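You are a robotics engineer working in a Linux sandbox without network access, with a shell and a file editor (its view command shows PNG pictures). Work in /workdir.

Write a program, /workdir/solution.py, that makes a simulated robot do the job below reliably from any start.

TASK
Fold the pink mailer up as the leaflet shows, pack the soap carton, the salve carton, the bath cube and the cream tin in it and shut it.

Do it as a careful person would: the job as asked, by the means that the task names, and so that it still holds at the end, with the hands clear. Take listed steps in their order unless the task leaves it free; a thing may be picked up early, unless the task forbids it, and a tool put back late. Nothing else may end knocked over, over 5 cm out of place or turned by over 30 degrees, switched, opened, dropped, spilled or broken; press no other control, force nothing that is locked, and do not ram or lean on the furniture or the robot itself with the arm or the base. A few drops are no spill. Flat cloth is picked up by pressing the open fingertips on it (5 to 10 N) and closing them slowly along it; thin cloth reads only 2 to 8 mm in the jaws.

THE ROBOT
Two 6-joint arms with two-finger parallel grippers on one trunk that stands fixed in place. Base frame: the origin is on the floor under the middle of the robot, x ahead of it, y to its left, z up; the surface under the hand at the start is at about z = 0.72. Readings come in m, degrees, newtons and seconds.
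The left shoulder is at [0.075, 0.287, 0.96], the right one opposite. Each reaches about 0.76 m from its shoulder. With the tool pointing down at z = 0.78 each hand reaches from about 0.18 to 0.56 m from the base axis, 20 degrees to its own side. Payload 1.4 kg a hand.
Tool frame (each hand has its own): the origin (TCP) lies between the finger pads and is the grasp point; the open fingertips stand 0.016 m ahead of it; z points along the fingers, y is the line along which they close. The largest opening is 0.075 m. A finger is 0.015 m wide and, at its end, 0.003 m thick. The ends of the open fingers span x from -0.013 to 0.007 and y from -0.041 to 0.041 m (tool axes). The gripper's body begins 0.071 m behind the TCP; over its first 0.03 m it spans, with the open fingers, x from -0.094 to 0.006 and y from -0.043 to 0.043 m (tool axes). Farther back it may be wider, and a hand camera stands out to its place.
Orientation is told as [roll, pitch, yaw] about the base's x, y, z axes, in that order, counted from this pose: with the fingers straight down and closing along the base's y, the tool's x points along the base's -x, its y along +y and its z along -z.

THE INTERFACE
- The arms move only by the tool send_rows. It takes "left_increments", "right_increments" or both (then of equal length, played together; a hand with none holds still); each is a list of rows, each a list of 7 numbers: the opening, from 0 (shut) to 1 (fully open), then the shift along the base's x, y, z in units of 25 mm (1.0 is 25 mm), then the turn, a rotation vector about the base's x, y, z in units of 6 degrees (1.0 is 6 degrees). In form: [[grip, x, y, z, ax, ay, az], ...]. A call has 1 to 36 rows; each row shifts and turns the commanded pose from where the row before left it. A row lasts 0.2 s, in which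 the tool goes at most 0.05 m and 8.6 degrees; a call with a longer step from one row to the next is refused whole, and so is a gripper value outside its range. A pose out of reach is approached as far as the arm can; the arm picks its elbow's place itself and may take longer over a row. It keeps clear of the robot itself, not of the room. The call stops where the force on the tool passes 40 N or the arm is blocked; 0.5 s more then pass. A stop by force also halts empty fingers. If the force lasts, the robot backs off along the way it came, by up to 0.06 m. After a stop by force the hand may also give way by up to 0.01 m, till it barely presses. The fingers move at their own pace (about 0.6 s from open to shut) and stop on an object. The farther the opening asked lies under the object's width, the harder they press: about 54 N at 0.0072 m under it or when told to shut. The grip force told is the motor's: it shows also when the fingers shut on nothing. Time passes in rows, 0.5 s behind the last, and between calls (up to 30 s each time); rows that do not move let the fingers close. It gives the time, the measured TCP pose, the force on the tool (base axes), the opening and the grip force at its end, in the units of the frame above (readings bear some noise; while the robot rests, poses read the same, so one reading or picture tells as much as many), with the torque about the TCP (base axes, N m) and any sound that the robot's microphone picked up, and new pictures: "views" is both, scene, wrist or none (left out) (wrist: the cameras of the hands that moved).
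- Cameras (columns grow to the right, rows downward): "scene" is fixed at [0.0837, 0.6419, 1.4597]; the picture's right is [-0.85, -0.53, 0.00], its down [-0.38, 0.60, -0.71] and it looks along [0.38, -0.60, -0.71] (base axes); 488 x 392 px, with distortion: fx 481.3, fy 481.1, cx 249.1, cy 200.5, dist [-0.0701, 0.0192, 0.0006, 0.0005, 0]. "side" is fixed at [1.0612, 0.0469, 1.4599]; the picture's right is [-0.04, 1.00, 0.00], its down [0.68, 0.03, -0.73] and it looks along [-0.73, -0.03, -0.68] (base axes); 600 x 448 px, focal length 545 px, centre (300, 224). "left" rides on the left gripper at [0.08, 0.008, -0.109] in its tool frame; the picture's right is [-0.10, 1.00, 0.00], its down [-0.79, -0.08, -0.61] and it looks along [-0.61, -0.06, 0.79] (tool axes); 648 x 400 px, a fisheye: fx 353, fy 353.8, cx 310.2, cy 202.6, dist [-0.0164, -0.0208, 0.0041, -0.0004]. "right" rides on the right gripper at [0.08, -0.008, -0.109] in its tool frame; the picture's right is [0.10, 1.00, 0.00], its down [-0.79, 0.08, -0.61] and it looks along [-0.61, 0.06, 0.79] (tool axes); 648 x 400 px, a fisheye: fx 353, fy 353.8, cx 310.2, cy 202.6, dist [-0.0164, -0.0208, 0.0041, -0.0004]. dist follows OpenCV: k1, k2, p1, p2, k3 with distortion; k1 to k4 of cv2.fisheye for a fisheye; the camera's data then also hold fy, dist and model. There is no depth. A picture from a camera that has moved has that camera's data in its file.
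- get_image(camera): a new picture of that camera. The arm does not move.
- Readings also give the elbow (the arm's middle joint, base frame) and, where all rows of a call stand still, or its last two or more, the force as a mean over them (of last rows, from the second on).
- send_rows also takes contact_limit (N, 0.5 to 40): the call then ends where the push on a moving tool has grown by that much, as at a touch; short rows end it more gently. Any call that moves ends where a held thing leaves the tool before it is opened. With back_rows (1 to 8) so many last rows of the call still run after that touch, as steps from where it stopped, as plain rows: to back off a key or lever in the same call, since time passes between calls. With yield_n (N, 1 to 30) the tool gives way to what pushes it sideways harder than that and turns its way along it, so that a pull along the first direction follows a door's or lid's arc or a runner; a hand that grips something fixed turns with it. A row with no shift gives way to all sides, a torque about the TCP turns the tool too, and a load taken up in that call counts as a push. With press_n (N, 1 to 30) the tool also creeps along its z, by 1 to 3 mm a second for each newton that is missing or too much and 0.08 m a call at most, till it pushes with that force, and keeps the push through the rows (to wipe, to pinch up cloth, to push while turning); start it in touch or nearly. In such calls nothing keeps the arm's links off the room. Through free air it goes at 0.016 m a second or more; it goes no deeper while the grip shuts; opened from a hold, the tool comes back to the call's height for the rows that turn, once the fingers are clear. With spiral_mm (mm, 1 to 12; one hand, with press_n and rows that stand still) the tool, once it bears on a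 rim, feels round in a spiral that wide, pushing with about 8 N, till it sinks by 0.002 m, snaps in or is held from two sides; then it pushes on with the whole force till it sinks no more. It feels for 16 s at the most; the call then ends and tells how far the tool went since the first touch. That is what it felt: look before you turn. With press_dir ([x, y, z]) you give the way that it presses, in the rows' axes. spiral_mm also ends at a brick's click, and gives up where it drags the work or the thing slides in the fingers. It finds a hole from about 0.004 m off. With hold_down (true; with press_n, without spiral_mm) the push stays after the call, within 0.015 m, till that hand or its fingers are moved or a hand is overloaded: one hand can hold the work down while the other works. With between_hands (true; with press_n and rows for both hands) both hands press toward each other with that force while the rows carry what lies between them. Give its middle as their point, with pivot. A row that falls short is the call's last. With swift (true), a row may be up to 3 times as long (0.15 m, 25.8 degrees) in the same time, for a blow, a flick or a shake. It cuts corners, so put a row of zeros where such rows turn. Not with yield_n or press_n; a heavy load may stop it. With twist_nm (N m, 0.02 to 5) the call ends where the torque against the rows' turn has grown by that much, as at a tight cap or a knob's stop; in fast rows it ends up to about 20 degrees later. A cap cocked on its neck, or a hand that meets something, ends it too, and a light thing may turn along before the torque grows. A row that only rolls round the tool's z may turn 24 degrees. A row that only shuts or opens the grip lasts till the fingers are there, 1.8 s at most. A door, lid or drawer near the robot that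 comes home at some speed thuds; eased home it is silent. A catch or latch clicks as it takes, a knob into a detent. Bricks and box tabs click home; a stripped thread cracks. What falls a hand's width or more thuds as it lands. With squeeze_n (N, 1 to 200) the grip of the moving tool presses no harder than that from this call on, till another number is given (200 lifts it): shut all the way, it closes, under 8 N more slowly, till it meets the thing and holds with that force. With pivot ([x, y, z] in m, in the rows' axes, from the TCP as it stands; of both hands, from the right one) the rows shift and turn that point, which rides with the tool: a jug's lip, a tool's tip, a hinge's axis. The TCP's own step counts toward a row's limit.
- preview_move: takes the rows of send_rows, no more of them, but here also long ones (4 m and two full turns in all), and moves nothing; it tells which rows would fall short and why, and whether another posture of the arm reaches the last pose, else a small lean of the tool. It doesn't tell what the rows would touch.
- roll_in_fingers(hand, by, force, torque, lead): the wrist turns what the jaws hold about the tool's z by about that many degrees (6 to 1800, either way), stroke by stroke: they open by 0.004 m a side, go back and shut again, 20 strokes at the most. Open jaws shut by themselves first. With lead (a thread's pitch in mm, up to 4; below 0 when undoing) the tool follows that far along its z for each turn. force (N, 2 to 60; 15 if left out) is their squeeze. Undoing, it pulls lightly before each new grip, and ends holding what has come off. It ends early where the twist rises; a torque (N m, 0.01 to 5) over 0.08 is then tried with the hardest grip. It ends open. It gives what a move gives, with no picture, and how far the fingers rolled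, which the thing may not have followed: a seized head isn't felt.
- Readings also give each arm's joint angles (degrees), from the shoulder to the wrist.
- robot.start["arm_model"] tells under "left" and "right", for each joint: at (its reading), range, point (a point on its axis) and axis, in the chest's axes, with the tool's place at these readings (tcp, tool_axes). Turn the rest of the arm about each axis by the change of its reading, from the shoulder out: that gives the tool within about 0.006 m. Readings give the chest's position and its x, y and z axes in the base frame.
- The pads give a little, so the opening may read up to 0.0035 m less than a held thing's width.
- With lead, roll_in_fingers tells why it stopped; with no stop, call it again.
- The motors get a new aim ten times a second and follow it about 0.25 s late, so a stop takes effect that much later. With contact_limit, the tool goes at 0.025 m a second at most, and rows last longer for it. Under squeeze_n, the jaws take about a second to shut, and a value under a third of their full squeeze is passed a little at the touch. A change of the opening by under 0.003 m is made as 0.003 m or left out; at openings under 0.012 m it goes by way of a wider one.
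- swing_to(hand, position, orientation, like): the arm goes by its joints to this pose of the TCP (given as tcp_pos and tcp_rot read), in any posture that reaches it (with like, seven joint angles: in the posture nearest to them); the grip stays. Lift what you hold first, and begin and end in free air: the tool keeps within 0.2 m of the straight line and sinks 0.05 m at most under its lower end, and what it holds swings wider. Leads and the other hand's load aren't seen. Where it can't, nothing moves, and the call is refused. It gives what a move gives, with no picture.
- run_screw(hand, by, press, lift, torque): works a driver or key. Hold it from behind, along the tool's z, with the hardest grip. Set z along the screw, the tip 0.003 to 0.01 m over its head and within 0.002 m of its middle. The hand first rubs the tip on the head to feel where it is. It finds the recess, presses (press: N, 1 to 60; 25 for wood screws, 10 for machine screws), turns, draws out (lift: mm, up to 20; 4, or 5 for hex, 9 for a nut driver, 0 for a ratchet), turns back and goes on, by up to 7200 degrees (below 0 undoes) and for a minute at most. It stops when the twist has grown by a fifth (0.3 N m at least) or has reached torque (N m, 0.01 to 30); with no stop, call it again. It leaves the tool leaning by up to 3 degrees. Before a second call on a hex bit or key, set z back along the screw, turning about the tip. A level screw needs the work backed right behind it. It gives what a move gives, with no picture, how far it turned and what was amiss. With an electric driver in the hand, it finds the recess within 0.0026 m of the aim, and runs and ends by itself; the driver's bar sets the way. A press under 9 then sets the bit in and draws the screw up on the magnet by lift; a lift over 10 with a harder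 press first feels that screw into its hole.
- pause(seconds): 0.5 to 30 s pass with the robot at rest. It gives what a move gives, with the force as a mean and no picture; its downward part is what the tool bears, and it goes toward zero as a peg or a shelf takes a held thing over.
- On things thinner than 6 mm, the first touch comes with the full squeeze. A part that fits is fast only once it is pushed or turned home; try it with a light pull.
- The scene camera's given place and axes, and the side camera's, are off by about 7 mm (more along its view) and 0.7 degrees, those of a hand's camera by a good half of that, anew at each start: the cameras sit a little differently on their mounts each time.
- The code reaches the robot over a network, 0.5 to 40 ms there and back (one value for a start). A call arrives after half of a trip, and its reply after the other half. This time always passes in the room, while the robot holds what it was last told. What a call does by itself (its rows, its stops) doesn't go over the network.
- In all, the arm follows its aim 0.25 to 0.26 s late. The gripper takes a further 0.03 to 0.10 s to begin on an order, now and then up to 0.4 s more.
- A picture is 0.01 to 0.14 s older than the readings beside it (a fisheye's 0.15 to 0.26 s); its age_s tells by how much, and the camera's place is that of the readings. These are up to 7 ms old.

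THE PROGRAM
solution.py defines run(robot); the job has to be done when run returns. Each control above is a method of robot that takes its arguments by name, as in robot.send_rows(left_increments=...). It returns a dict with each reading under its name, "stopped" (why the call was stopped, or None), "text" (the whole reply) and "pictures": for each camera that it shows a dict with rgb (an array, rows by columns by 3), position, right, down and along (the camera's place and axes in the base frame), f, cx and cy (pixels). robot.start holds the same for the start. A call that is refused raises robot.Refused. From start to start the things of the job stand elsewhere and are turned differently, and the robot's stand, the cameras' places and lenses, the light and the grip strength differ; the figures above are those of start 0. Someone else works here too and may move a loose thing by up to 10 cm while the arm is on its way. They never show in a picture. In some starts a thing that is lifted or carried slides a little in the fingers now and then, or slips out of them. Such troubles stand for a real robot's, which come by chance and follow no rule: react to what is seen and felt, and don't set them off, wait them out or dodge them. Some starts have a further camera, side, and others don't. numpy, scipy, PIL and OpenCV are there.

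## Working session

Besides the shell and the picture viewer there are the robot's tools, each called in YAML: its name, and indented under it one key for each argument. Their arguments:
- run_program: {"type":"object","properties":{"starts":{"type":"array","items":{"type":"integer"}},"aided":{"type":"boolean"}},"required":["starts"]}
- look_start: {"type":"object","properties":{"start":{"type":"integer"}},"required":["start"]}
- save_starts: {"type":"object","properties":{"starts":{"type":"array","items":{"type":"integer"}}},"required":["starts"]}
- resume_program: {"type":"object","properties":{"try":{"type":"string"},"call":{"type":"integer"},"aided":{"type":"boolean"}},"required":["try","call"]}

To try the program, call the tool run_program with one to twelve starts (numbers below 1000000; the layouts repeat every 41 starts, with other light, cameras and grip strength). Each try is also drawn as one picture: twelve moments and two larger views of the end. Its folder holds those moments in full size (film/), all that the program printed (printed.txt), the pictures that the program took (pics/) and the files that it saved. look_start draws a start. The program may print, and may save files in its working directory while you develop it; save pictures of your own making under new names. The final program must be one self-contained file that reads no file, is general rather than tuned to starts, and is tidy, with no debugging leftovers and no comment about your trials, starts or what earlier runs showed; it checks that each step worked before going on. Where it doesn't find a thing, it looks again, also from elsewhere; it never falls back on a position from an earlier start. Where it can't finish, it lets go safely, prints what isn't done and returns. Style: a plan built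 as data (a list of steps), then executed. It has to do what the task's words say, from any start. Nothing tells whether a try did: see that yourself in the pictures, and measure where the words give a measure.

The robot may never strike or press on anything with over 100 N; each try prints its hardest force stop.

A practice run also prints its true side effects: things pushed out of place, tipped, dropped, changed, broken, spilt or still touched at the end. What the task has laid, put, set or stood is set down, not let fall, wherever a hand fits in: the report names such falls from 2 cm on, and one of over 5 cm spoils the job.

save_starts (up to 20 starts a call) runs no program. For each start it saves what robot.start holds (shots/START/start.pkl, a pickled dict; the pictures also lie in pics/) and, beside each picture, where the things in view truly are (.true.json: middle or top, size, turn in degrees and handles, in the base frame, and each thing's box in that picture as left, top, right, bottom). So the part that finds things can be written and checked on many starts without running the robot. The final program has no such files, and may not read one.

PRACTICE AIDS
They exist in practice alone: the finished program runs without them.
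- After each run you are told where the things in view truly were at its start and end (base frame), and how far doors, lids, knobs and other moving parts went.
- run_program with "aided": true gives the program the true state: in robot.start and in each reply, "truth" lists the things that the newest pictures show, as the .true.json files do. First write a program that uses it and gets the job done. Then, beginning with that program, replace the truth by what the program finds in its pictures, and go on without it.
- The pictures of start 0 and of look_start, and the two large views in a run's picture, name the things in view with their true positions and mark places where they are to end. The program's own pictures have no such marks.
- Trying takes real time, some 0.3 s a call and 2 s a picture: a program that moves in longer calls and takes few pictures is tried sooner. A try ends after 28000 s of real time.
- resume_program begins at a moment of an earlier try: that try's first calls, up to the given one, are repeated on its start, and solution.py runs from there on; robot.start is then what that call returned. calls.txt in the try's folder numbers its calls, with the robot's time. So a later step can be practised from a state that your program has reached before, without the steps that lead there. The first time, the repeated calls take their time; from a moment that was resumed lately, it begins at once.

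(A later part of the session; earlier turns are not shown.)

```bash
cd /workdir; for s in 21 0; do echo "=== $s"; sed -n '/^\[12\]/,$p' runs/119_start$s/out.txt | sed -n '/shut_lid:417/,$p' | sed 's/shut_lid:[0-9]*\///; s/; the commanded.*//' | cut -c1-130 | head -36; done; for s in 12 30 37; do echo "=== $s"; sed -n '/^\[12\]/,$p' runs/119_start$s/out.txt | sed -n '/shut_lid:417/,$p' | grep 'fold_tuck:402\|shut_lid:4[23]\|look lr' | cut -c1-110 | head -24; done
```

```text
=== 21
    667 shut_lid:417 7/7 l [ 65.6  36.2 106.2] w 4.8 N 52 BOX [2. 1. 3.] lid 14
  673 look r at [415. -20. -91.] moved [-0.4 -2.7  2.5] ERR [-1.7 -0.8 -0.5] lid 15(14) | Rwing 103~100 Lwing 172~172
    675 fold_tuck:401 1/1 r [ 33.7  53.3 213.5] w 44.0 BOX [-1.  3.  0.] back 91
    679 fold_tuck:402 4/4 r [ 33.6  39.9 209.5] w 44.0 tuck 4
    683 fold_tuck:402 1/1 r [ 33.2  36.4 207.6] w 44.0 BOX [-1.  1. -1.]
    687 fold_tuck:402 1/1 r [ 32.9  34.5 206.9] w 44.0 tuck 7
    691 fold_tuck:402 3/3 r [ 33.3  24.3 202.2] w 43.8 BOX [ 0. -1. -2.] tuck 12
    695 fold_tuck:402 1/1 r [ 33.5  23.6 201.4] w 43.8 lid 16
    699 fold_tuck:402 1/1 r [ 33.7  22.  200.1] w 43.8
    703 fold_tuck:402 3/3 r [ 32.9   8.2 179.3] w 43.8 tuck 47
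    707 fold_tuck:402 3/3 r [ 33.8   4.6 156.1] w 43.8 tuck 83
    711 fold_tuck:402 1/1 r [ 34.8   5.5 155.5] w 43.8
    715 fold_tuck:402 1/1 r [ 34.4   5.7 155.8] w 44.0
    719 fold_tuck:402 2/2 r [ 36.1   7.9 151.7] w 44.0 tuck 89
    723 fold_tuck:402 1/1 r [ 36.8   9.8 149.4] w 44.0 tuck 94
    727 fold_tuck:402 1/1 r [ 37.4  11.4 146.4] w 44.0 tuck 100
    731 fold_tuck:403 3/3 r [ 36.5  12.4 145.1] w 28.4 N 5 tuck 105
    735 release_wing:377 12/15 l [116.2  29.7 100.7] w 37.2 Lwing 103
    739 release_wing:377 15/15 l [130.3  31.3 101.9] w 37.2
    743 shut_lid:422 2/2 l [181.8  30.2 119. ] w 37.2
    747 shut_lid:423 4/4 r [ 36.   -9.1 134.3] w 28.2 N 4 lid 31 tuck 98
    752 shut_lid:427 8/8 l [12.5 62.1 28.3] w 0.0 N 39
    756 shut_lid:429 6/6 r [ 39.  -26.1 104.8] w 31.2 BOX [1. 5. 2.] lid 54 tuck 94
    760 shut_lid:429 4/4 r [ 40.5 -28.5  89.4] w 31.5 BOX [1. 7. 4.] lid 64
    764 shut_lid:429 2/2 r [ 40.4 -29.6  81.9] w 31.5 front 90 lid 70 tuck 91
    768 shut_lid:429 2/2 r [ 40.  -29.2  72.8] w 31.9 BOX [-1. 11.  6.] lid 75 tuck 88
    772 shut_lid:431 6/6 r [ 32.1 -43.8  71.3] w 49.7 BOX [-2.  6.  5.] tuck 63
    776 shut_lid:431 6/6 r [ 31.6 -57.8  67.7] w 72.6 BOX [-1.  1.  3.] tuck 61
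    780 shut_lid:431 4/4 r [ 32.2 -61.5  57.2] w 72.6 lid 85
    784 shut_lid:431 3/3 r [ 32.  -63.2  53.4] w 72.6 tuck 48
    789 shut_lid:433 12/14 r [ 29.  -50.9  89.9] w 72.4 lid 62 tuck 52
    793 shut_lid:433 14/14 r [ 28.6 -48.6  97. ] w 72.4 lid 57
    797 shut_lid:434 6/6 l [45.2 80.2 46.2] w 0.0 N 38
  806 look lr at [ 374. -126.  -94.] moved [ -41.4 -106.    -2.8] ERR [ 4.5  6.9 -3.3] tilt 26 lid -1(1) | Lwing 103~100 tuck 103~
shut the lid: the mailer is not seen well
  812 look lr at [ 287. -263. -106.] moved [ -86.7 -137.4  -12.2] ERR [-13.8 -42.8  -1.6] tilt 26 lid -2(-1)
=== 0
    658 shut_lid:417 7/7 l [ 65.1  36.3 111.4] w 4.5 N 33 BOX [3. 1. 2.] lid 14
  664 look r at [412. -22. -93.] moved [ 0.5 -4.   2.7] ERR [-0.2 -1.1  0.5] lid 14(14) | Rwing 103~100 Lwing 172~172
    666 fold_tuck:401 1/1 r [ 35.3  54.6 208.7] w 43.5 BOX [-1.  0. -0.]
    670 fold_tuck:402 4/4 r [ 35.2  40.6 205.8] w 43.5 tuck 5
    674 fold_tuck:402 1/1 r [ 36.1  34.8 204.6] w 43.5 BOX [ 1. -2. -1.]
    678 fold_tuck:402 3/3 r [ 35.2  27.3 201.3] w 43.5 tuck 11
    682 fold_tuck:402 1/1 r [ 35.4  25.9 200.3] w 43.2
    686 fold_tuck:402 1/1 r [ 35.6  24.5 199.6] w 43.2 lid 16
    690 fold_tuck:402 3/3 r [ 34.6  18.7 192.7] w 43.2 tuck 20
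    694 fold_tuck:402 1/1 r [ 34.5  14.7 188.8] w 43.0 tuck 28
    698 fold_tuck:402 1/1 r [ 34.7   7.7 178.8] w 43.2 tuck 48
    702 fold_tuck:402 3/3 r [ 37.8  -1.2 146.2] w 43.5 BOX [ 1. -4. -2.] tuck 97
    706 fold_tuck:402 2/2 r [ 38.3   0.3 147.6] w 43.5
    710 fold_tuck:402 1/1 r [ 39.6   1.8 150.3] w 43.7 tuck 95
    714 fold_tuck:402 2/2 r [ 40.8   8.6 158.1] w 43.7 BOX [ 2. -1. -0.] tuck 85
    718 fold_tuck:402 2/2 r [ 40.6  12.3 153.1] w 43.7 BOX [2. 1. 1.] tuck 93
    722 fold_tuck:402 1/1 r [ 40.   16.3 150.6] w 43.7 BOX [2. 4. 2.] tuck 97
    726 fold_tuck:403 3/3 r [ 38.   17.5 148.8] w 28.5 N 4 tuck 103
    730 release_wing:377 12/15 l [116.4  31.  104.5] w 36.0 Lwing 103
    734 release_wing:377 15/15 l [130.2  30.  104.3] w 36.0
    738 shut_lid:422 2/2 l [182.   29.6 123.3] w 36.0
    742 shut_lid:423 4/4 r [ 39.7 -16.2 126.6] w 28.0 N 3 lid 42 tuck 89
    747 shut_lid:427 8/8 l [13.5 66.3 35.9] w 0.0 N 41
    751 shut_lid:429 6/6 r [ 40.6 -30.   99. ] w 31.0 lid 61 tuck 85
    755 shut_lid:429 4/4 r [ 41.6 -30.3  83.7] w 31.2 BOX [1. 8. 4.] lid 70
    759 shut_lid:429 2/2 r [ 41.6 -29.5  76.1] w 31.0 BOX [-1. 10.  6.] lid 75
    763 shut_lid:429 2/2 r [ 40.  -28.5  68.6] w 32.5 N 3 BOX [-2. 11.  8.] front 91 lid 79 tuck 83
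    767 shut_lid:431 6/6 r [ 32.  -44.5  69.7] w 50.0 BOX [-2.  5.  6.] lid 76 tuck 60
    771 shut_lid:431 6/6 r [ 31.2 -56.9  64.6] w 71.7 BOX [-2.  1.  5.] lid 80
    775 shut_lid:431 4/4 r [ 31.7 -59.3  58.1] w 71.7 lid 85 tuck 56
    779 shut_lid:431 3/3 r [ 31.6 -60.2  55.1] w 71.7 tuck 45
    784 shut_lid:433 12/14 r [ 30.3 -51.   86.3] w 71.7 lid 67 tuck 48
    788 shut_lid:433 14/14 r [ 29.9 -50.   93.4] w 71.7 lid 62 tuck 52
    792 shut_lid:434 6/6 l [45.  78.4 41.9] w 0.0 N 40
  801 look lr at [412. -22. -90.] moved [-0.2  0.5  3.2] ERR [-0.4  0.4 -0.3] lid 52(53) | Lwing 103~100 tuck 60~88
shut the lid: the lid is at 52 degrees
=== 12
    749 fold_tuck:402 4/4 r [ 35.1  35.  208.9] w 44.4 tuck 5
    753 fold_tuck:402 1/1 r [ 35.3  29.9 207.5] w 44.2 BOX [ 1. -1. -1.] tuck 7
    757 fold_tuck:402 1/1 r [ 35.6  27.3 206.6] w 44.2
    761 fold_tuck:402 3/3 r [ 34.6  19.4 201.7] w 44.1 BOX [ 0. -4. -2.] lid 16 tuck 13
    765 fold_tuck:402 1/1 r [ 34.6  18.5 201.3] w 44.1
    769 fold_tuck:402 1/1 r [ 34.6  18.  200.8] w 44.1
    773 fold_tuck:402 3/3 r [ 33.8   6.7 174.3] w 44.1 tuck 56
    777 fold_tuck:402 3/3 r [ 34.1   5.2 157.1] w 44.0 tuck 85
    781 fold_tuck:402 2/2 r [ 35.6  -0.5 140.8] w 44.5 tuck 102
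    785 fold_tuck:402 1/1 r [ 36.    1.3 141.2] w 44.7
    789 fold_tuck:402 1/1 r [ 36.9   3.9 141. ] w 44.5
    805 shut_lid:422 2/2 l [181.   27.9 122.8] w 36.4
    809 shut_lid:423 3/3 r [ 34.4  -3.5 135. ] w 28.8 N 4 lid 25
    814 shut_lid:427 8/8 l [12.  62.3 29.8] w 0.0 N 37
    818 shut_lid:429 6/6 r [ 35.  -17.5 116.1] w 28.7 N 4 BOX [ 1. -0. -1.] lid 41 tuck 116
    822 shut_lid:429 4/4 r [ 35.9 -21.1  96.3] w 30.5 N 3 BOX [1. 5. 1.] lid 55
    826 shut_lid:429 2/2 r [ 35.3 -21.6  88.7] w 31.6 N 3 BOX [1. 6. 2.] lid 60
    830 shut_lid:429 2/2 r [ 34.7 -22.6  79.5] w 32.5 N 3 lid 67
    834 shut_lid:431 6/6 r [ 30.  -38.4  77.3] w 49.8 BOX [0. 1. 0.] tuck 104
    838 shut_lid:431 6/6 r [ 29.4 -50.9  72.5] w 71.8 BOX [ 1. -1.  0.] lid 69
    842 shut_lid:431 4/4 r [ 30.  -57.7  59.1] w 71.7 BOX [ 1. -3. -1.] lid 83 tuck 96
    846 shut_lid:431 3/3 r [ 30.2 -62.   49.1] w 71.7 BOX [ 2. -6. -1.] lid 91 tuck 88
    851 shut_lid:433 12/14 r [ 31.2 -52.2  88.5] w 71.5
    855 shut_lid:433 14/14 r [ 30.7 -50.4  96.7] w 71.5
=== 30
    745 fold_tuck:402 4/4 r [ 36.3  33.8 207.5] w 44.4 BOX [-0. -2. -1.] tuck 6
    749 fold_tuck:402 1/1 r [ 36.6  28.4 206.2] w 44.1 tuck 9
    753 fold_tuck:402 1/1 r [ 37.2  25.2 204.7] w 44.1 front 90
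    757 fold_tuck:402 3/3 r [ 36.7  18.1 201.3] w 44.1 BOX [ 1. -5. -2.] lid 17 tuck 14
    761 fold_tuck:402 1/1 r [ 37.   15.8 200. ] w 44.1 tuck 16
    765 fold_tuck:402 1/1 r [ 36.9  11.8 196.6] w 44.1 tuck 23
    769 fold_tuck:402 3/3 r [ 36.8  -2.6 168.6] w 44.1 tuck 67
    773 fold_tuck:402 1/1 r [ 36.6  -2.4 168.6] w 44.1
    777 fold_tuck:402 1/1 r [ 36.   -2.1 168.9] w 44.1
    781 fold_tuck:402 3/3 r [ 35.7  -1.7 164.7] w 44.4 tuck 73
    785 fold_tuck:402 1/1 r [ 35.8  -1.1 159.5] w 44.4 tuck 80
    789 fold_tuck:402 1/1 r [ 36.9   0.  157.1] w 44.4 tuck 83
    793 fold_tuck:402 2/2 r [ 37.5   5.3 143.8] w 44.4 tuck 103
    797 fold_tuck:402 1/1 r [ 37.4   6.2 144.1] w 44.4
    801 fold_tuck:402 1/1 r [ 37.1   7.4 144.7] w 44.7
    817 shut_lid:422 2/2 l [179.   25.  122.7] w 36.0
    821 shut_lid:423 3/3 r [ 36.6  -6.8 131.6] w 28.2 N 4 lid 30
    826 shut_lid:427 8/8 l [10.4 59.7 29.7] w 0.0 N 39
    830 shut_lid:429 6/6 r [ 37.2 -25.1 104.8] w 31.5 BOX [1. 0. 0.] lid 52
    834 shut_lid:429 4/4 r [ 37.4 -25.8  91.9] w 30.3 N 2 BOX [-0.  3.  2.] lid 60 tuck 105
    838 shut_lid:429 2/2 r [ 36.5 -24.9  85.9] w 31.2 N 2 BOX [-1.  5.  3.] lid 64 tuck 107
    842 shut_lid:429 2/2 r [ 36.5 -27.4  72.3] w 32.4 N 3 lid 73 tuck 104
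    846 shut_lid:431 6/6 r [ 31.3 -42.9  68.7] w 49.8 BOX [-0.  1.  3.] tuck 101
    850 shut_lid:431 6/6 r [ 32.  -57.8  63.4] w 72.6 BOX [ 1. -3.  2.] lid 79 tuck 99
=== 37
    676 fold_tuck:402 4/4 r [ 35.7  34.1 206.3] w 43.9 BOX [-2. -2.  0.] tuck 6
    680 fold_tuck:402 1/1 r [ 36.2  28.4 204.8] w 43.9 tuck 8
    684 fold_tuck:402 1/1 r [ 36.4  24.5 203.9] w 43.9 BOX [-1. -4. -2.]
    688 fold_tuck:402 3/3 r [ 36.1  16.9 200.2] w 43.7 lid 17 tuck 14
    692 fold_tuck:402 1/1 r [ 36.1  15.4 199.2] w 43.6 BOX [-0. -6. -2.]
    696 fold_tuck:402 1/1 r [ 36.6  12.7 197.4] w 43.6 tuck 18
    700 fold_tuck:402 3/3 r [ 35.1  -3.4 169.5] w 43.7 tuck 65
    704 fold_tuck:402 1/1 r [ 34.9  -3.  169.3] w 43.7
    708 fold_tuck:402 1/1 r [ 34.8  -2.9 169.4] w 43.8
    712 fold_tuck:402 3/3 r [ 34.4  -2.5 163.4] w 43.8 tuck 74
    716 fold_tuck:402 1/1 r [ 34.5  -2.  159.4] w 43.9 tuck 80
    720 fold_tuck:402 1/1 r [ 34.4  -1.3 157.9] w 43.9
    724 fold_tuck:402 2/2 r [ 35.6   4.9 143.8] w 44.1 tuck 105
    728 fold_tuck:402 1/1 r [ 35.6   5.5 143.3] w 44.1
    732 fold_tuck:402 1/1 r [ 35.8   6.9 143.6] w 44.2
    748 shut_lid:422 2/2 l [180.3  30.6 117.8] w 37.1
    752 shut_lid:423 3/3 r [ 35.7 -10.5 127.5] w 27.9 N 2 BOX [ 0. -1.  0.] lid 35 tuck 107
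    757 shut_lid:427 8/8 l [11.8 63.  25.3] w 0.0 N 39
    761 shut_lid:429 6/6 r [ 35.2 -20.8 105.6] w 29.3 N 3 BOX [-1.  4.  1.] lid 51
    765 shut_lid:429 4/4 r [ 34.4 -22.7  89.4] w 30.6 N 3 BOX [-2.  7.  2.] lid 62
    769 shut_lid:429 2/2 r [ 34.2 -23.7  82.2] w 31.2 N 3 lid 66
    773 shut_lid:429 2/2 r [ 34.  -25.3  73.3] w 32.2 N 3 lid 72
    777 shut_lid:431 6/6 r [ 28.5 -40.1  71.4] w 50.4 BOX [-2.  3.  2.] tuck 102
    781 shut_lid:431 6/6 r [ 28.7 -54.6  64.9] w 71.9 BOX [ 0. -0.  1.] lid 77 tuck 100
```

```bash
cd /workdir; ls; wc -l dev/*.py; cat solution.py; ls runs | tail -30
```

```text
dev
dry.sh
pics
runs
shots
solution.py
start0
    34 dev/an.py
   289 dev/body.py
    17 dev/build.py
    38 dev/cal0.py
    24 dev/cal1.py
    42 dev/calib.py
    31 dev/cam.py
    57 dev/dry.py
    68 dev/fit0.py
   435 dev/folds.py
   113 dev/geo.py
   157 dev/harness.py
   358 dev/job.py
    67 dev/kin.py
   396 dev/lab.py
    11 dev/ls.py
    52 dev/maps.py
   107 dev/model.py
    16 dev/mont.py
    68 dev/off.py
    17 dev/parts.py
   368 dev/plan.py
   108 dev/rig.py
   257 dev/sight.py
   140 dev/things.py
    23 dev/vt.py
  3293 total
import sys; sys.path.insert(0,'/workdir/dev')
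from harness import *
run=session(attempts=2,within=dict(roll_in=12,gather=12,shut_lid=12),cam='side scene left')
116_start12
116_start13
116_start18
116_start2
116_start24
116_start3
116_start5
116_start9
117_start12
117_start13
117_start24
117_start3
117_start5
117_start9
118_start12
118_start13
118_start24
118_start3
118_start5
118_start9
119_start0
119_start12
119_start13
119_start21
119_start24
119_start30
119_start33
119_start37
119_start7
119_start9
```

```bash
cd /workdir/dev; cat folds.py
```

```text
from job import *

# ---------------------------------------------------------------- folding the tray


def finger(opening):
    """The end of one finger, in the hand's frame; with a negative opening, of the other."""
    return 0, opening / 2, 0


def push(force, rotation, tip):
    """Force and torque about the hand's middle for a push with one of its points."""
    return np.r_[force, np.cross(rotation @ np.asarray(tip, float), force) / 1000]


def panel(name, angles):
    return BLANK.poses(angles)[name]


def hold_down(side, x, y, rotation, force):
    side.approach(at((x, y, 28), rotation), 0)
    side.go(at((x, y, 3), rotation), load(0, 0, -force), speed=8)


def lift_off(side, x=0, z=30):
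    side.go(load(), moved(side.here, x=x, z=z))


def prise_up(side, edge, y, span, roll):
    """Lifts a flat flap: one finger pins the card behind its crease while the other grips its edge and rolls it up."""
    anchor, level = (edge - span, y, CARD), math.degrees(CARD / span)

    def stand(lean, pin, toe):
        rotation = tilted(0, lean)
        return (at(anchor, rotation, finger(span)), None,
                push(-pin * Z, rotation, finger(span)) + push(-toe * Z, rotation, finger(-span)))

    start = stand(level, 0, 0)[0]
    side.approach(moved(start, z=30), min(OPEN, span + 13), confirm=True)
    side.go(moved(start, z=8), start, stand(level, 4, 4), speed=6, wait=1)
    side.go(jaws(span), wait=3)
    side.go(stand(level, 22, 5), wait=1)
    side.go(jaws(span - 8), wait=4, squeeze_n=10)
    side.go(stand(level, 22, 2.5), stand(level, 22, 0),
            *(stand(-angle, 22, -min(2, angle / 2.5)) for angle in (0, 2, 5, *np.linspace(9, roll, 4))), wait=2)
    top, _, pin = stand(-roll, 17.6, 0)
    side.go((None, min(OPEN, span + 14), pin), (moved(top, x=4), None, ()),
            at(np.add(anchor, (4, 0, 45)), tilted(), finger(span)), squeeze_n=200)


# For each wall: the hand's slant on the ear, how far along it and at what angle it is taken, where and how the other
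# hand holds the blank meanwhile, and the crank's way as (wall's angle, ear's angle, upward push).
CRANKS = {
    'back': (28, 32, 66, (60, 0, tilted(0, 25, 0), 10),
             ((15, 55, 1), (30, 48, 1), (60, 28, 0), (90, 0, -1), (110, -15, -3), (125, -24, -4), (140, -30, -5))),
    'front': (43, 24, 60, (55, -15, tilted(90, 25, -10), 8),
              ((30, 42, 0), (60, 30, 0), (75, 15, 0), (90, -8, -1), (105, -25, -3), (120, -30, -4), (142, -36, -5))),
}


def raise_wall(side, wall):
    """Takes the wall by its ear and cranks it well past upright, so that it stands when it springs back."""
    slant, along, taken, holder, way = CRANKS[wall]
    s, ear, rest, fork = (1 if wall == 'back' else -1), wall + ' ear', side.angle(wall), 36

    def on_ear(bend, fold, slant=slant, along=along, height=41, opening=0, lag=0):
        rotation = turn(-Y * lag) @ turn(Z * s * slant) @ tilted(0, 90)
        return panel('right ' + ear, {wall: bend, 'right ' + ear: fold}) @ at(
            (95 + along, s * (54 + height), 0 if opening else CARD / 2), rotation, finger(-opening))

    def under(x, y, z):
        return panel(wall, {wall: rest}) @ at((x, s * y, z), turn(Z * s * 10) @ tilted(0, 52), finger(-fork))

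    if side.angle(ear) < 10 and rest < 8:
        prise_up(side, 145, s * 76, 64, 29)
        side.expect({ear: 15})
    side.approach(under(160, 88, 14), fork, confirm=True)
    hold_down(side.other, *holder)
    side.go(under(150, 87, 5.5), under(135, 85, 5.5), speed=6)
    side.go(*(on_ear(rest, fold, slant * share, 38, 36, fork, lag) for fold, lag, share in
              ((30, 15, 0.45), (45, 10, 0.7), (taken, 4, 1))), on_ear(rest, taken, opening=fork), speed=6)
    side.go(*((on_ear(rest, taken, opening=fork * share), fork * share) for share in (0.75, 0.5, 0.25, 0)), wait=3)
    side.expect({ear: taken})
    side.job.require(side.hand.width > 1.2, f'the {ear} is not in the fingers')
    lift_off(side.other, x=10, z=20)
    side.job.stand_back(side.other.hand)
    way = [(on_ear(bend, fold), None, (0, 0, force)) for bend, fold, force in way if bend > rest + 10]
    side.go(*way, speed=6)
    side.job.pause(6)
    side.go(*way[-2:-4:-1], (way[-4][0], None, ()), speed=8)
    side.go(jaws(24), jaws(24), drawn_back(side.here, 50), speed=10)
    side.expect({wall: 70, ear: -3})


# The way of the shut fingers behind each ear: its angle; how far along it, up it and off it they are; their lean.
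SWEEPS = {
    'back': ((0, 66, 28, 20, 0, 55, -5), (0, 35, 28, 20, 0, 55, -5), (25, 33, 26, 13, 0, 50, -20),
             (50, 35, 22, 6, 0, 45, -27), (90, 41, 17, 4, 0, 32, -38), (125, 42, 16, 5, 0, 25, -42),
             (160, 42, 16, 5, 0, 10, -45)),
    'front': ((0, 66, 26, 22, -45, 32, -20), (0, 34, 26, 22, -45, 32, -20), (45, 38, 22, 6, -30, 36, -25),
              (90, 42, 16, 4, -10, 38, -20), (125, 42, 16, 6, 0, 35, -15), (160, 42, 16, 7, 0, 28, -6)),
}


def fold_ears(side):
    """Sweeps both ears of one side far in, so that they spring back to a right angle."""
    hold_down(side.other, 140, 0, tilted(60, 20, -10), 14)
    for wall, sweep in SWEEPS.items():
        s, ear, way = (1 if wall == 'back' else -1), wall + ' ear', []
        if wall == 'front' or side.angle(ear) < 40:
            for fold, along, height, off, *lean in sweep:
                pose = panel('right ' + ear, {wall: side.angle(wall), 'right ' + ear: fold})
                way.append((at(carry(pose, (95 + along, s * (54 + height), -off)), tilted(*lean)), 0,
                            pose[:3, 2] * 0.8 * (fold > 30)))
            side.approach(way[0][0], 0, confirm=wall == 'back')
            side.go(*way[1:], speed=8, wait=1)
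            side.go((way[-2][0], 0, ()), way[-3][0], moved(way[-3][0], x=25), moved(way[-3][0], x=50, z=25), speed=12)
            side.expect({ear: 82})
    lift_off(side.other)


def start_side_wall(side):
    prise_up(side, 222.3, -26, 58.5, 35)
    side.expect({'top': 2, 'inner': 14})


def on_inner(outer, top, inner, along, y=0, off=0):
    """The inner wall's pose for these angles, and a point on its outer face."""
    pose = panel('right inner', {'right outer': outer, 'right top': top, 'right inner': inner})
    return pose, carry(pose, (163 + along, y, -off))


def clasp(side, confirm=False):
    """Takes hold of a finished side wall."""
    rotation = tilted(0, 0, -28)
    side.approach(at((95, -32, 80), rotation), 30, confirm)
    side.go(at((95, -12, 40), rotation), (at((95, -12, 39), rotation), 0), wait=3, speed=10, squeeze_n=20)
    side.go(load(0, 0, -12))


def unclasp(side):
    side.go(load(), (moved(side.here, z=1), 30), moved(side.here, y=-22, z=43), squeeze_n=200, speed=12)


def stand_up_side(side):
    """Gets a finger under the side's end and swings the side upright; it springs back about half way."""
    fork = 36

    def under(point, out, back):
        return at(point, tilted(0, out, back), finger(-fork))

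    def behind(outer, bend, out, back, along=44, off=0):
        return under(on_inner(outer, bend, bend, along, 0, off)[1], out, back)

    side.approach(under((235, 0, 14), 50, -8), fork, confirm=True)
    if side.other.angle('outer') < 80:
        hold_down(side.other, 55, 0, tilted(20, 15, -24), 14)
    side.go(under((225, 0, 5), 50, -8), under((212, 0, 5), 50, -8), speed=6)
    side.go(behind(6, 10, 50, -8), behind(25, 11, 50, -10), behind(50, 10, 45, -15), behind(75, 10, 40, -20),
            behind(90, 14, 35, -25), speed=8)
    side.go(behind(70, 10, 35, -25), behind(40, 9, 45, -15), behind(40, 9, 45, -15, 75, 10), speed=10)
    side.expect({'outer': 42, 'top': 1, 'inner': 16})


def clamped(outer, top, force=0, along=4):
    """The waypoint with the fingers on both faces of the inner wall, their ends that far from the top crease."""
    pose = panel('right top', {'right outer': outer, 'right top': top})
    grip = at((156.3 + along, -34, CARD / 2), turn(Y * 90) @ tilted(0, 0, -30))
    return pose @ grip, None, turn(-Y * outer) @ Z * force


def crease_top(side):
    """Clamps the inner crease flat and bends the stiffer top crease alone, past a right angle."""
    rest, bend = side.angle('outer'), side.angle('top') + side.angle('inner') / 2
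    side.approach(clamped(rest, bend, along=76)[0], 50)
    side.go(clamped(rest, bend, along=14), speed=10)
    side.go(clamped(rest, bend), speed=4, wait=1)
    side.go(jaws(0), wait=5, squeeze_n=200)
    side.job.require(1.2 < side.hand.width < 4.5, 'the side is not in the fingers')
    side.go(clamped(40, 45, -2.5), clamped(18, 85, -4), clamped(4, 111, -4.5), speed=6)
    side.job.pause(4)
    side.go(clamped(20, 88, -1), clamped(48, 58, 1.5), speed=6)
    side.go((clamped(38, 60)[0], 30, ()), clamped(30, 62, along=76), speed=8)
    side.expect({'outer': 24, 'top': 55, 'inner': 12})


FLANK, SLOPE = (-22, 0, -18), tilted(-90, 44, 0)


def bear_on_ears(side):
    """Holds the mailer down with the flanks of the open fingers on this side's ears, as far from the root of either."""
    back, front = (56 * math.cos(math.radians(side.angle(wall))) for wall in ('back', 'front'))
    y = 1 + (back - front) / 2
    side.approach(at((99, y, 78), SLOPE, FLANK), 74, confirm=True)
    side.go(at((99, y, 60), SLOPE, FLANK), (None, None, push(-13 * Z, SLOPE, FLANK)), speed=6, wait=1)


def gather(side, opening, wait=1):
    """Leads the ears with the fingers that bear on them: the nearer these are, the farther in lean front and back wall."""
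    side.go((at((97, 0, 46 + opening / 5), SLOPE, FLANK), opening), speed=1, wait=wait)
    side.expect({'front': 89, 'back': 90})


def tuck_ears(side):
    """Pushes both ears in, so that they do not stand over the flat side."""
    rotation = tilted(-90, 35, 0)
    side.approach(at((135, 0, 38), rotation), 44, confirm=True)
    side.go(at((84, 0, 34), rotation), speed=8, wait=1)
    side.go(at((135, 0, 42), rotation), speed=14)
    side.expect({'front ear': 88, 'back ear': 88})


PALM = (6, 0, -80)


def raked(out):
    """A hand that leans far along a side wall, and by that much out over it."""
    return turn(Y * out) @ tilted(0, 0, -47)


def astride(x, z, out=0):
    """The hand's pose across a side wall."""
    return at((x, 26, z), raked(out))


def on_wall(outer, top, inner, along, out, force, off=0):
    """The waypoint with one fingertip on the inner wall and the other behind the outer wall, at these angles."""
    point, across = on_inner(outer, top, inner, along, 26, off)[1], turn(Y * out) @ X
    face = panel('right outer', {'right outer': outer})
    opening = min(44, (point - face[:3, 3]) @ face[:3, 2] / max(0.1, -across @ face[:3, 2]))
    return at(point, raked(out), finger(opening)), opening, force


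def push_up_side(side):
    """Pushes the outer wall upright from behind; it springs back about half way."""
    def behind(outer, off=3, along=47):
        return at(carry(panel('right outer', {'right outer': outer}), (98.3 + along, -10, -off)),
                  tilted(0, 60 - outer / 3, -20))

    rest = max(15, side.angle('outer'))
    side.approach(behind(rest, 7, 85), 0)
    side.go(behind(rest, 6), *((behind(outer), 0, turn(-Y * outer) @ Z * 2) for outer in (rest + 15, 70, 94)), speed=6, wait=3)
    side.go((behind(70), 0, ()), behind(40, 6), behind(40, 6, 85), speed=10)
    side.expect({'outer': 50})


def lean_in(side):
    """Brings the side nearly upright, so that it has passed the lid's wing."""
    rest, top, inner = map(side.angle, ('outer', 'top', 'inner'))
    side.approach(*on_wall(rest, top, inner, 18, 42, (), off=16)[:2])
    side.go(on_wall(rest + 2, top + 2, inner, 18, 42, ()), on_wall(76, top + 12, inner + 4, 22, 40, (-1.5, 0, -1)), speed=5)


def roll_in(side, gathering):
    """Leads the inner wall over the ears and down between the front and the back wall, which get more room if it sticks."""
    leaning, level = side.here, on_wall(89, 82, 25, 24, 30, (-1, 0, -3))
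    for opening in (34, 39, 45):
        if gathering:
            gather(side.other, opening, wait=2)
        side.go(level, speed=4, wait=1)
        if side.actual[2, 3] < level[0][2, 3] + 5.5:
            break
        side.go((leaning, None, (-1.5, 0, 0)), speed=4)
    side.go(on_wall(89, 90, 42, 30, 12, (-1.5, 0, -2.5)), speed=4)
    side.job.require(side.actual[2, 3] < 52, 'the inner wall does not go down')
    side.expect({'top': 60, 'inner': 35})


def squeeze(side):
    """Slides down on both faces of the double wall and squeezes it shut."""
    side.go((astride(83, 27, 2), 36, (-1.5, 0, -2)), (astride(84, 16, -4), 34), speed=4, wait=1)
    side.go((astride(90, 16, -4), 22, (-1.5, 0, -1)), (astride(95, 16, 5), 0, (-1, 0, 0)), wait=4, speed=2, squeeze_n=200)
    for _ in range(3):
        if side.hand.width > 11.5:
            side.go(*(astride(95, 16, out) for out in (10, -4, 10, 3)), wait=1, speed=3)
    side.job.require(6 < side.hand.width < 11.5, 'the side wall does not close')


def press_tabs(side, clicks):
    """Bears on the fold with the palm while one fingertip keeps the inner wall's tabs over their slots, till they click."""
    def bearing(z, down, outward, opening=13):
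        rotation, tip = raked(-3), finger(opening)
        force = push((-1.7 - outward / 5, 0, -down), rotation, PALM) + push(outward * X, rotation, tip)
        return at((face, 26, z), rotation, tip), opening, force

    for down, outward in ((22, 7), (25, 9), (27, 7), (27, 11)):
        face = side.actual[0, 3] - 4.5
        side.go(bearing(16, 0, outward), wait=3, speed=4)
        side.go(bearing(12, 6, outward), bearing(11, down, outward), speed=2, wait=3)
        if side.job.body.clicks >= clicks + 2 or outward > 10:
            break
        side.go(bearing(16, 0, 4), (astride(face + 4.5, 16), 0, ()), speed=4, wait=3)
    side.job.require(side.job.body.clicks > clicks, 'the tabs do not click')
    side.expect({'outer': 90, 'top': 90, 'inner': 90})
    side.go(bearing(11, 22, 2, 16), wait=2)
    side.go(bearing(11, 2, 1, 16), (astride(face + 4.5, 16), 26, ()), speed=3)
    side.go(moved(astride(face + 4.5, 80), y=-25), speed=10)


def fold_side(side):
    """Makes one double side wall, while the other hand keeps the tray square and in its place."""
    job, other, second = side.job, side.other, side.other.angle('outer') > 80
    if side.angle('outer') < 20 and side.angle('top') + side.angle('inner') < 8:
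        start_side_wall(side)
    if side.angle('top') > 30:
        job.survey({side.crease('outer'): 90, side.crease('inner'): 110})
    if second:
        clasp(other, confirm=True)
    if side.angle('top') < 30:
        if second:
            tuck_ears(side)
        stand_up_side(side)
        job.look([side.hand], {side.crease('outer'): 90})
        job.require(side.angle('outer') > 22, 'the side has not come up')
        crease_top(side)
        push_up_side(side)
        if not second:
            lift_off(other, z=70)
    elif side.angle('outer') < 44:
        push_up_side(side)
    clicks = job.body.clicks
    if not second:
        bear_on_ears(other)
    if side.angle('outer') > 75:
        side.approach(moved(astride(88, 80), y=-25), 36)
    else:
        lean_in(side)
        if not second:
            gather(other, 27)
        roll_in(side, not second)
    if not second:
        gather(other, 27)
    squeeze(side)
    press_tabs(side, clicks)
    if second:
        unclasp(other)
    else:
        lift_off(other, x=10, z=35)


# ---------------------------------------------------------------- shutting the lid
# With the back wall upright, the lid's frame is the mailer's, turned about the lid's crease.


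def lid_at(angle):
    return about((0, 54, 59.05), X * angle)


def on_wing(x, y, z=108, lid=0, out=72):
    return lid_at(lid) @ at((x, y, z), tilted(90, out, 0))


def hold_lid(side):
    """Pinches the lid across its flat wing."""
    lid = side.angle('lid')
    side.approach(on_wing(155, 54, 112, lid, 68), 34, confirm=True)
    side.go(on_wing(66, 54, 94, lid, 68), speed=10)
    side.go((on_wing(65, 54, 94, lid, 68), 0), wait=4, squeeze_n=40)
    side.job.require(side.hand.width > 1.2, 'the lid is not in the fingers')


def fold_wing(side):
    """Sweeps the wing round with one finger and pinches it flat on the lid; the hand keeps holding both."""
    lid, opening = side.angle('lid'), 42
    swing = [(38, 18)] + [(39 * math.cos(a) + 4 * math.sin(a), 4 * math.cos(a) - 39 * math.sin(a))
                          for a in np.radians([15, 35, 60, 85, 105, 122])]
    way = [lid_at(lid) @ at((87 + x, 54 + y, 112), tilted(90, 72, 0), finger(opening)) for x, y in swing]
    side.approach(moved(way[0], x=22), opening)
    side.go(way[0])
    side.track(way[1:])
    side.go((on_wing(66, 51, lid=lid), 0, ()), speed=3, wait=4, squeeze_n=40)
    side.expect({'wing': 172})
    side.job.require(side.hand.width > 3.5, 'the wing is not folded')


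def release_wing(side, lid):
    side.go((on_wing(72, 44, lid=lid), 28, ()), (on_wing(88, 42, lid=lid), 36), on_wing(130, 42, lid=lid),
            speed=5, squeeze_n=200)
    side.expect({'wing': 100})


def wedge(lid, tuck, back, along, x):
    """Pose and opening with the front finger on the tuck and the rear one on the lid."""
    front, rear = math.radians(180 - tuck - lid + back), math.radians(lid - back)
    opening = along * math.cos(front) * (math.tan(rear) + math.tan(front)) + 3
    point = carry(panel('tuck', {'back': 90, 'lid': lid, 'tuck': tuck}), (x, 216.2 + along, 0))
    return at(point, tilted(90, 0, -back), finger(opening)), opening


def on_lid(lid, back, off, opening=72):
    """Pose and opening with the rear finger on the lid, that far from its end."""
    return at(carry(lid_at(lid), (30, 55.35, 163.5 - off)), tilted(90, 0, -back), finger(-opening)), opening


def fold_tuck(side, lid):
    """Sweeps the tuck down onto the wings and keeps it there between the fingers."""
    swing = [(40, 15)] + [(r * math.cos(a) + 3 * math.sin(a), 3 * math.cos(a) - r * math.sin(a))
                          for r, a in zip((41, 41, 41, 39, 35), np.radians([15, 35, 60, 85, 105]))]
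    way = [lid_at(lid) @ at((35, 54 + y, 163.5 + z), tilted(90, 0, 3 - z / 8), finger(44)) for z, y in swing]
    side.approach(moved(way[0], z=22), 44)
    side.go(way[0])
    side.track(way[1:])
    side.go((*wedge(lid, 118, 10, 28, 35), (0, 0, -5)), speed=4, wait=1)
    side.expect({'tuck': 116})


def shut_lid(side):
    """Folds the wings and the tuck, leads the tuck in behind the front wall and presses the lid down."""
    job, other, rest = side.job, side.other, side.angle('lid')
    hold_lid(other)
    fold_wing(side)
    grip = other.here
    other.go((grip, 34, ()), drawn_back(grip, 25), moved(drawn_back(grip, 25), x=70, z=15), speed=10, wait=1, squeeze_n=200)
    job.look([other.hand])
    fold_wing(other)
    release_wing(side, rest)
    other.go(on_wing(66, 51, lid=max(17, rest)), speed=5, wait=1)
    side.expect({'lid': max(15, rest)})
    job.look([side.hand], {'lid': 60})
    fold_tuck(side, side.angle('lid'))
    release_wing(other, side.angle('lid'))
    other.go(moved(other.here, x=50, z=20))
    side.go((*wedge(max(28, rest), 120, 16, 28, 35), (0, -1, -5)), speed=6)
    side.expect({'lid': max(28, rest)})
    rotation = tilted(0, 54, 5)
    other.approach(at((45, 78, 42), rotation), 0)
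    other.go(at((14, 70, 32), rotation), at((12, 62, 32), rotation), speed=6)
    for lid, back, force in ((45, 25, (0, 1.5, -4.5)), (58, 30, (0, 3, -3.5)), (64, 33, (0, 3.5, -3)), (70, 36, (0, 3.5, -3))):
        side.go((*wedge(lid, 122, back, 30, 30), force), speed=5)
    for pose, force in ((on_lid(72, 25, 26, 50), 3), (on_lid(76, 15, 24), 4), (on_lid(84, 12, 24), 5), (on_lid(90, 10, 24), 12)):
        side.go((*pose, (0, 0, -force)), speed=4, wait=1)
    job.pause(8)
    side.go(load(), on_lid(60, 10, 24)[0], speed=4)
    other.go(at((20, 72, 34), rotation), at((45, 78, 42), rotation), speed=8)
    side.expect({'lid': 90, 'tuck': 88})
```

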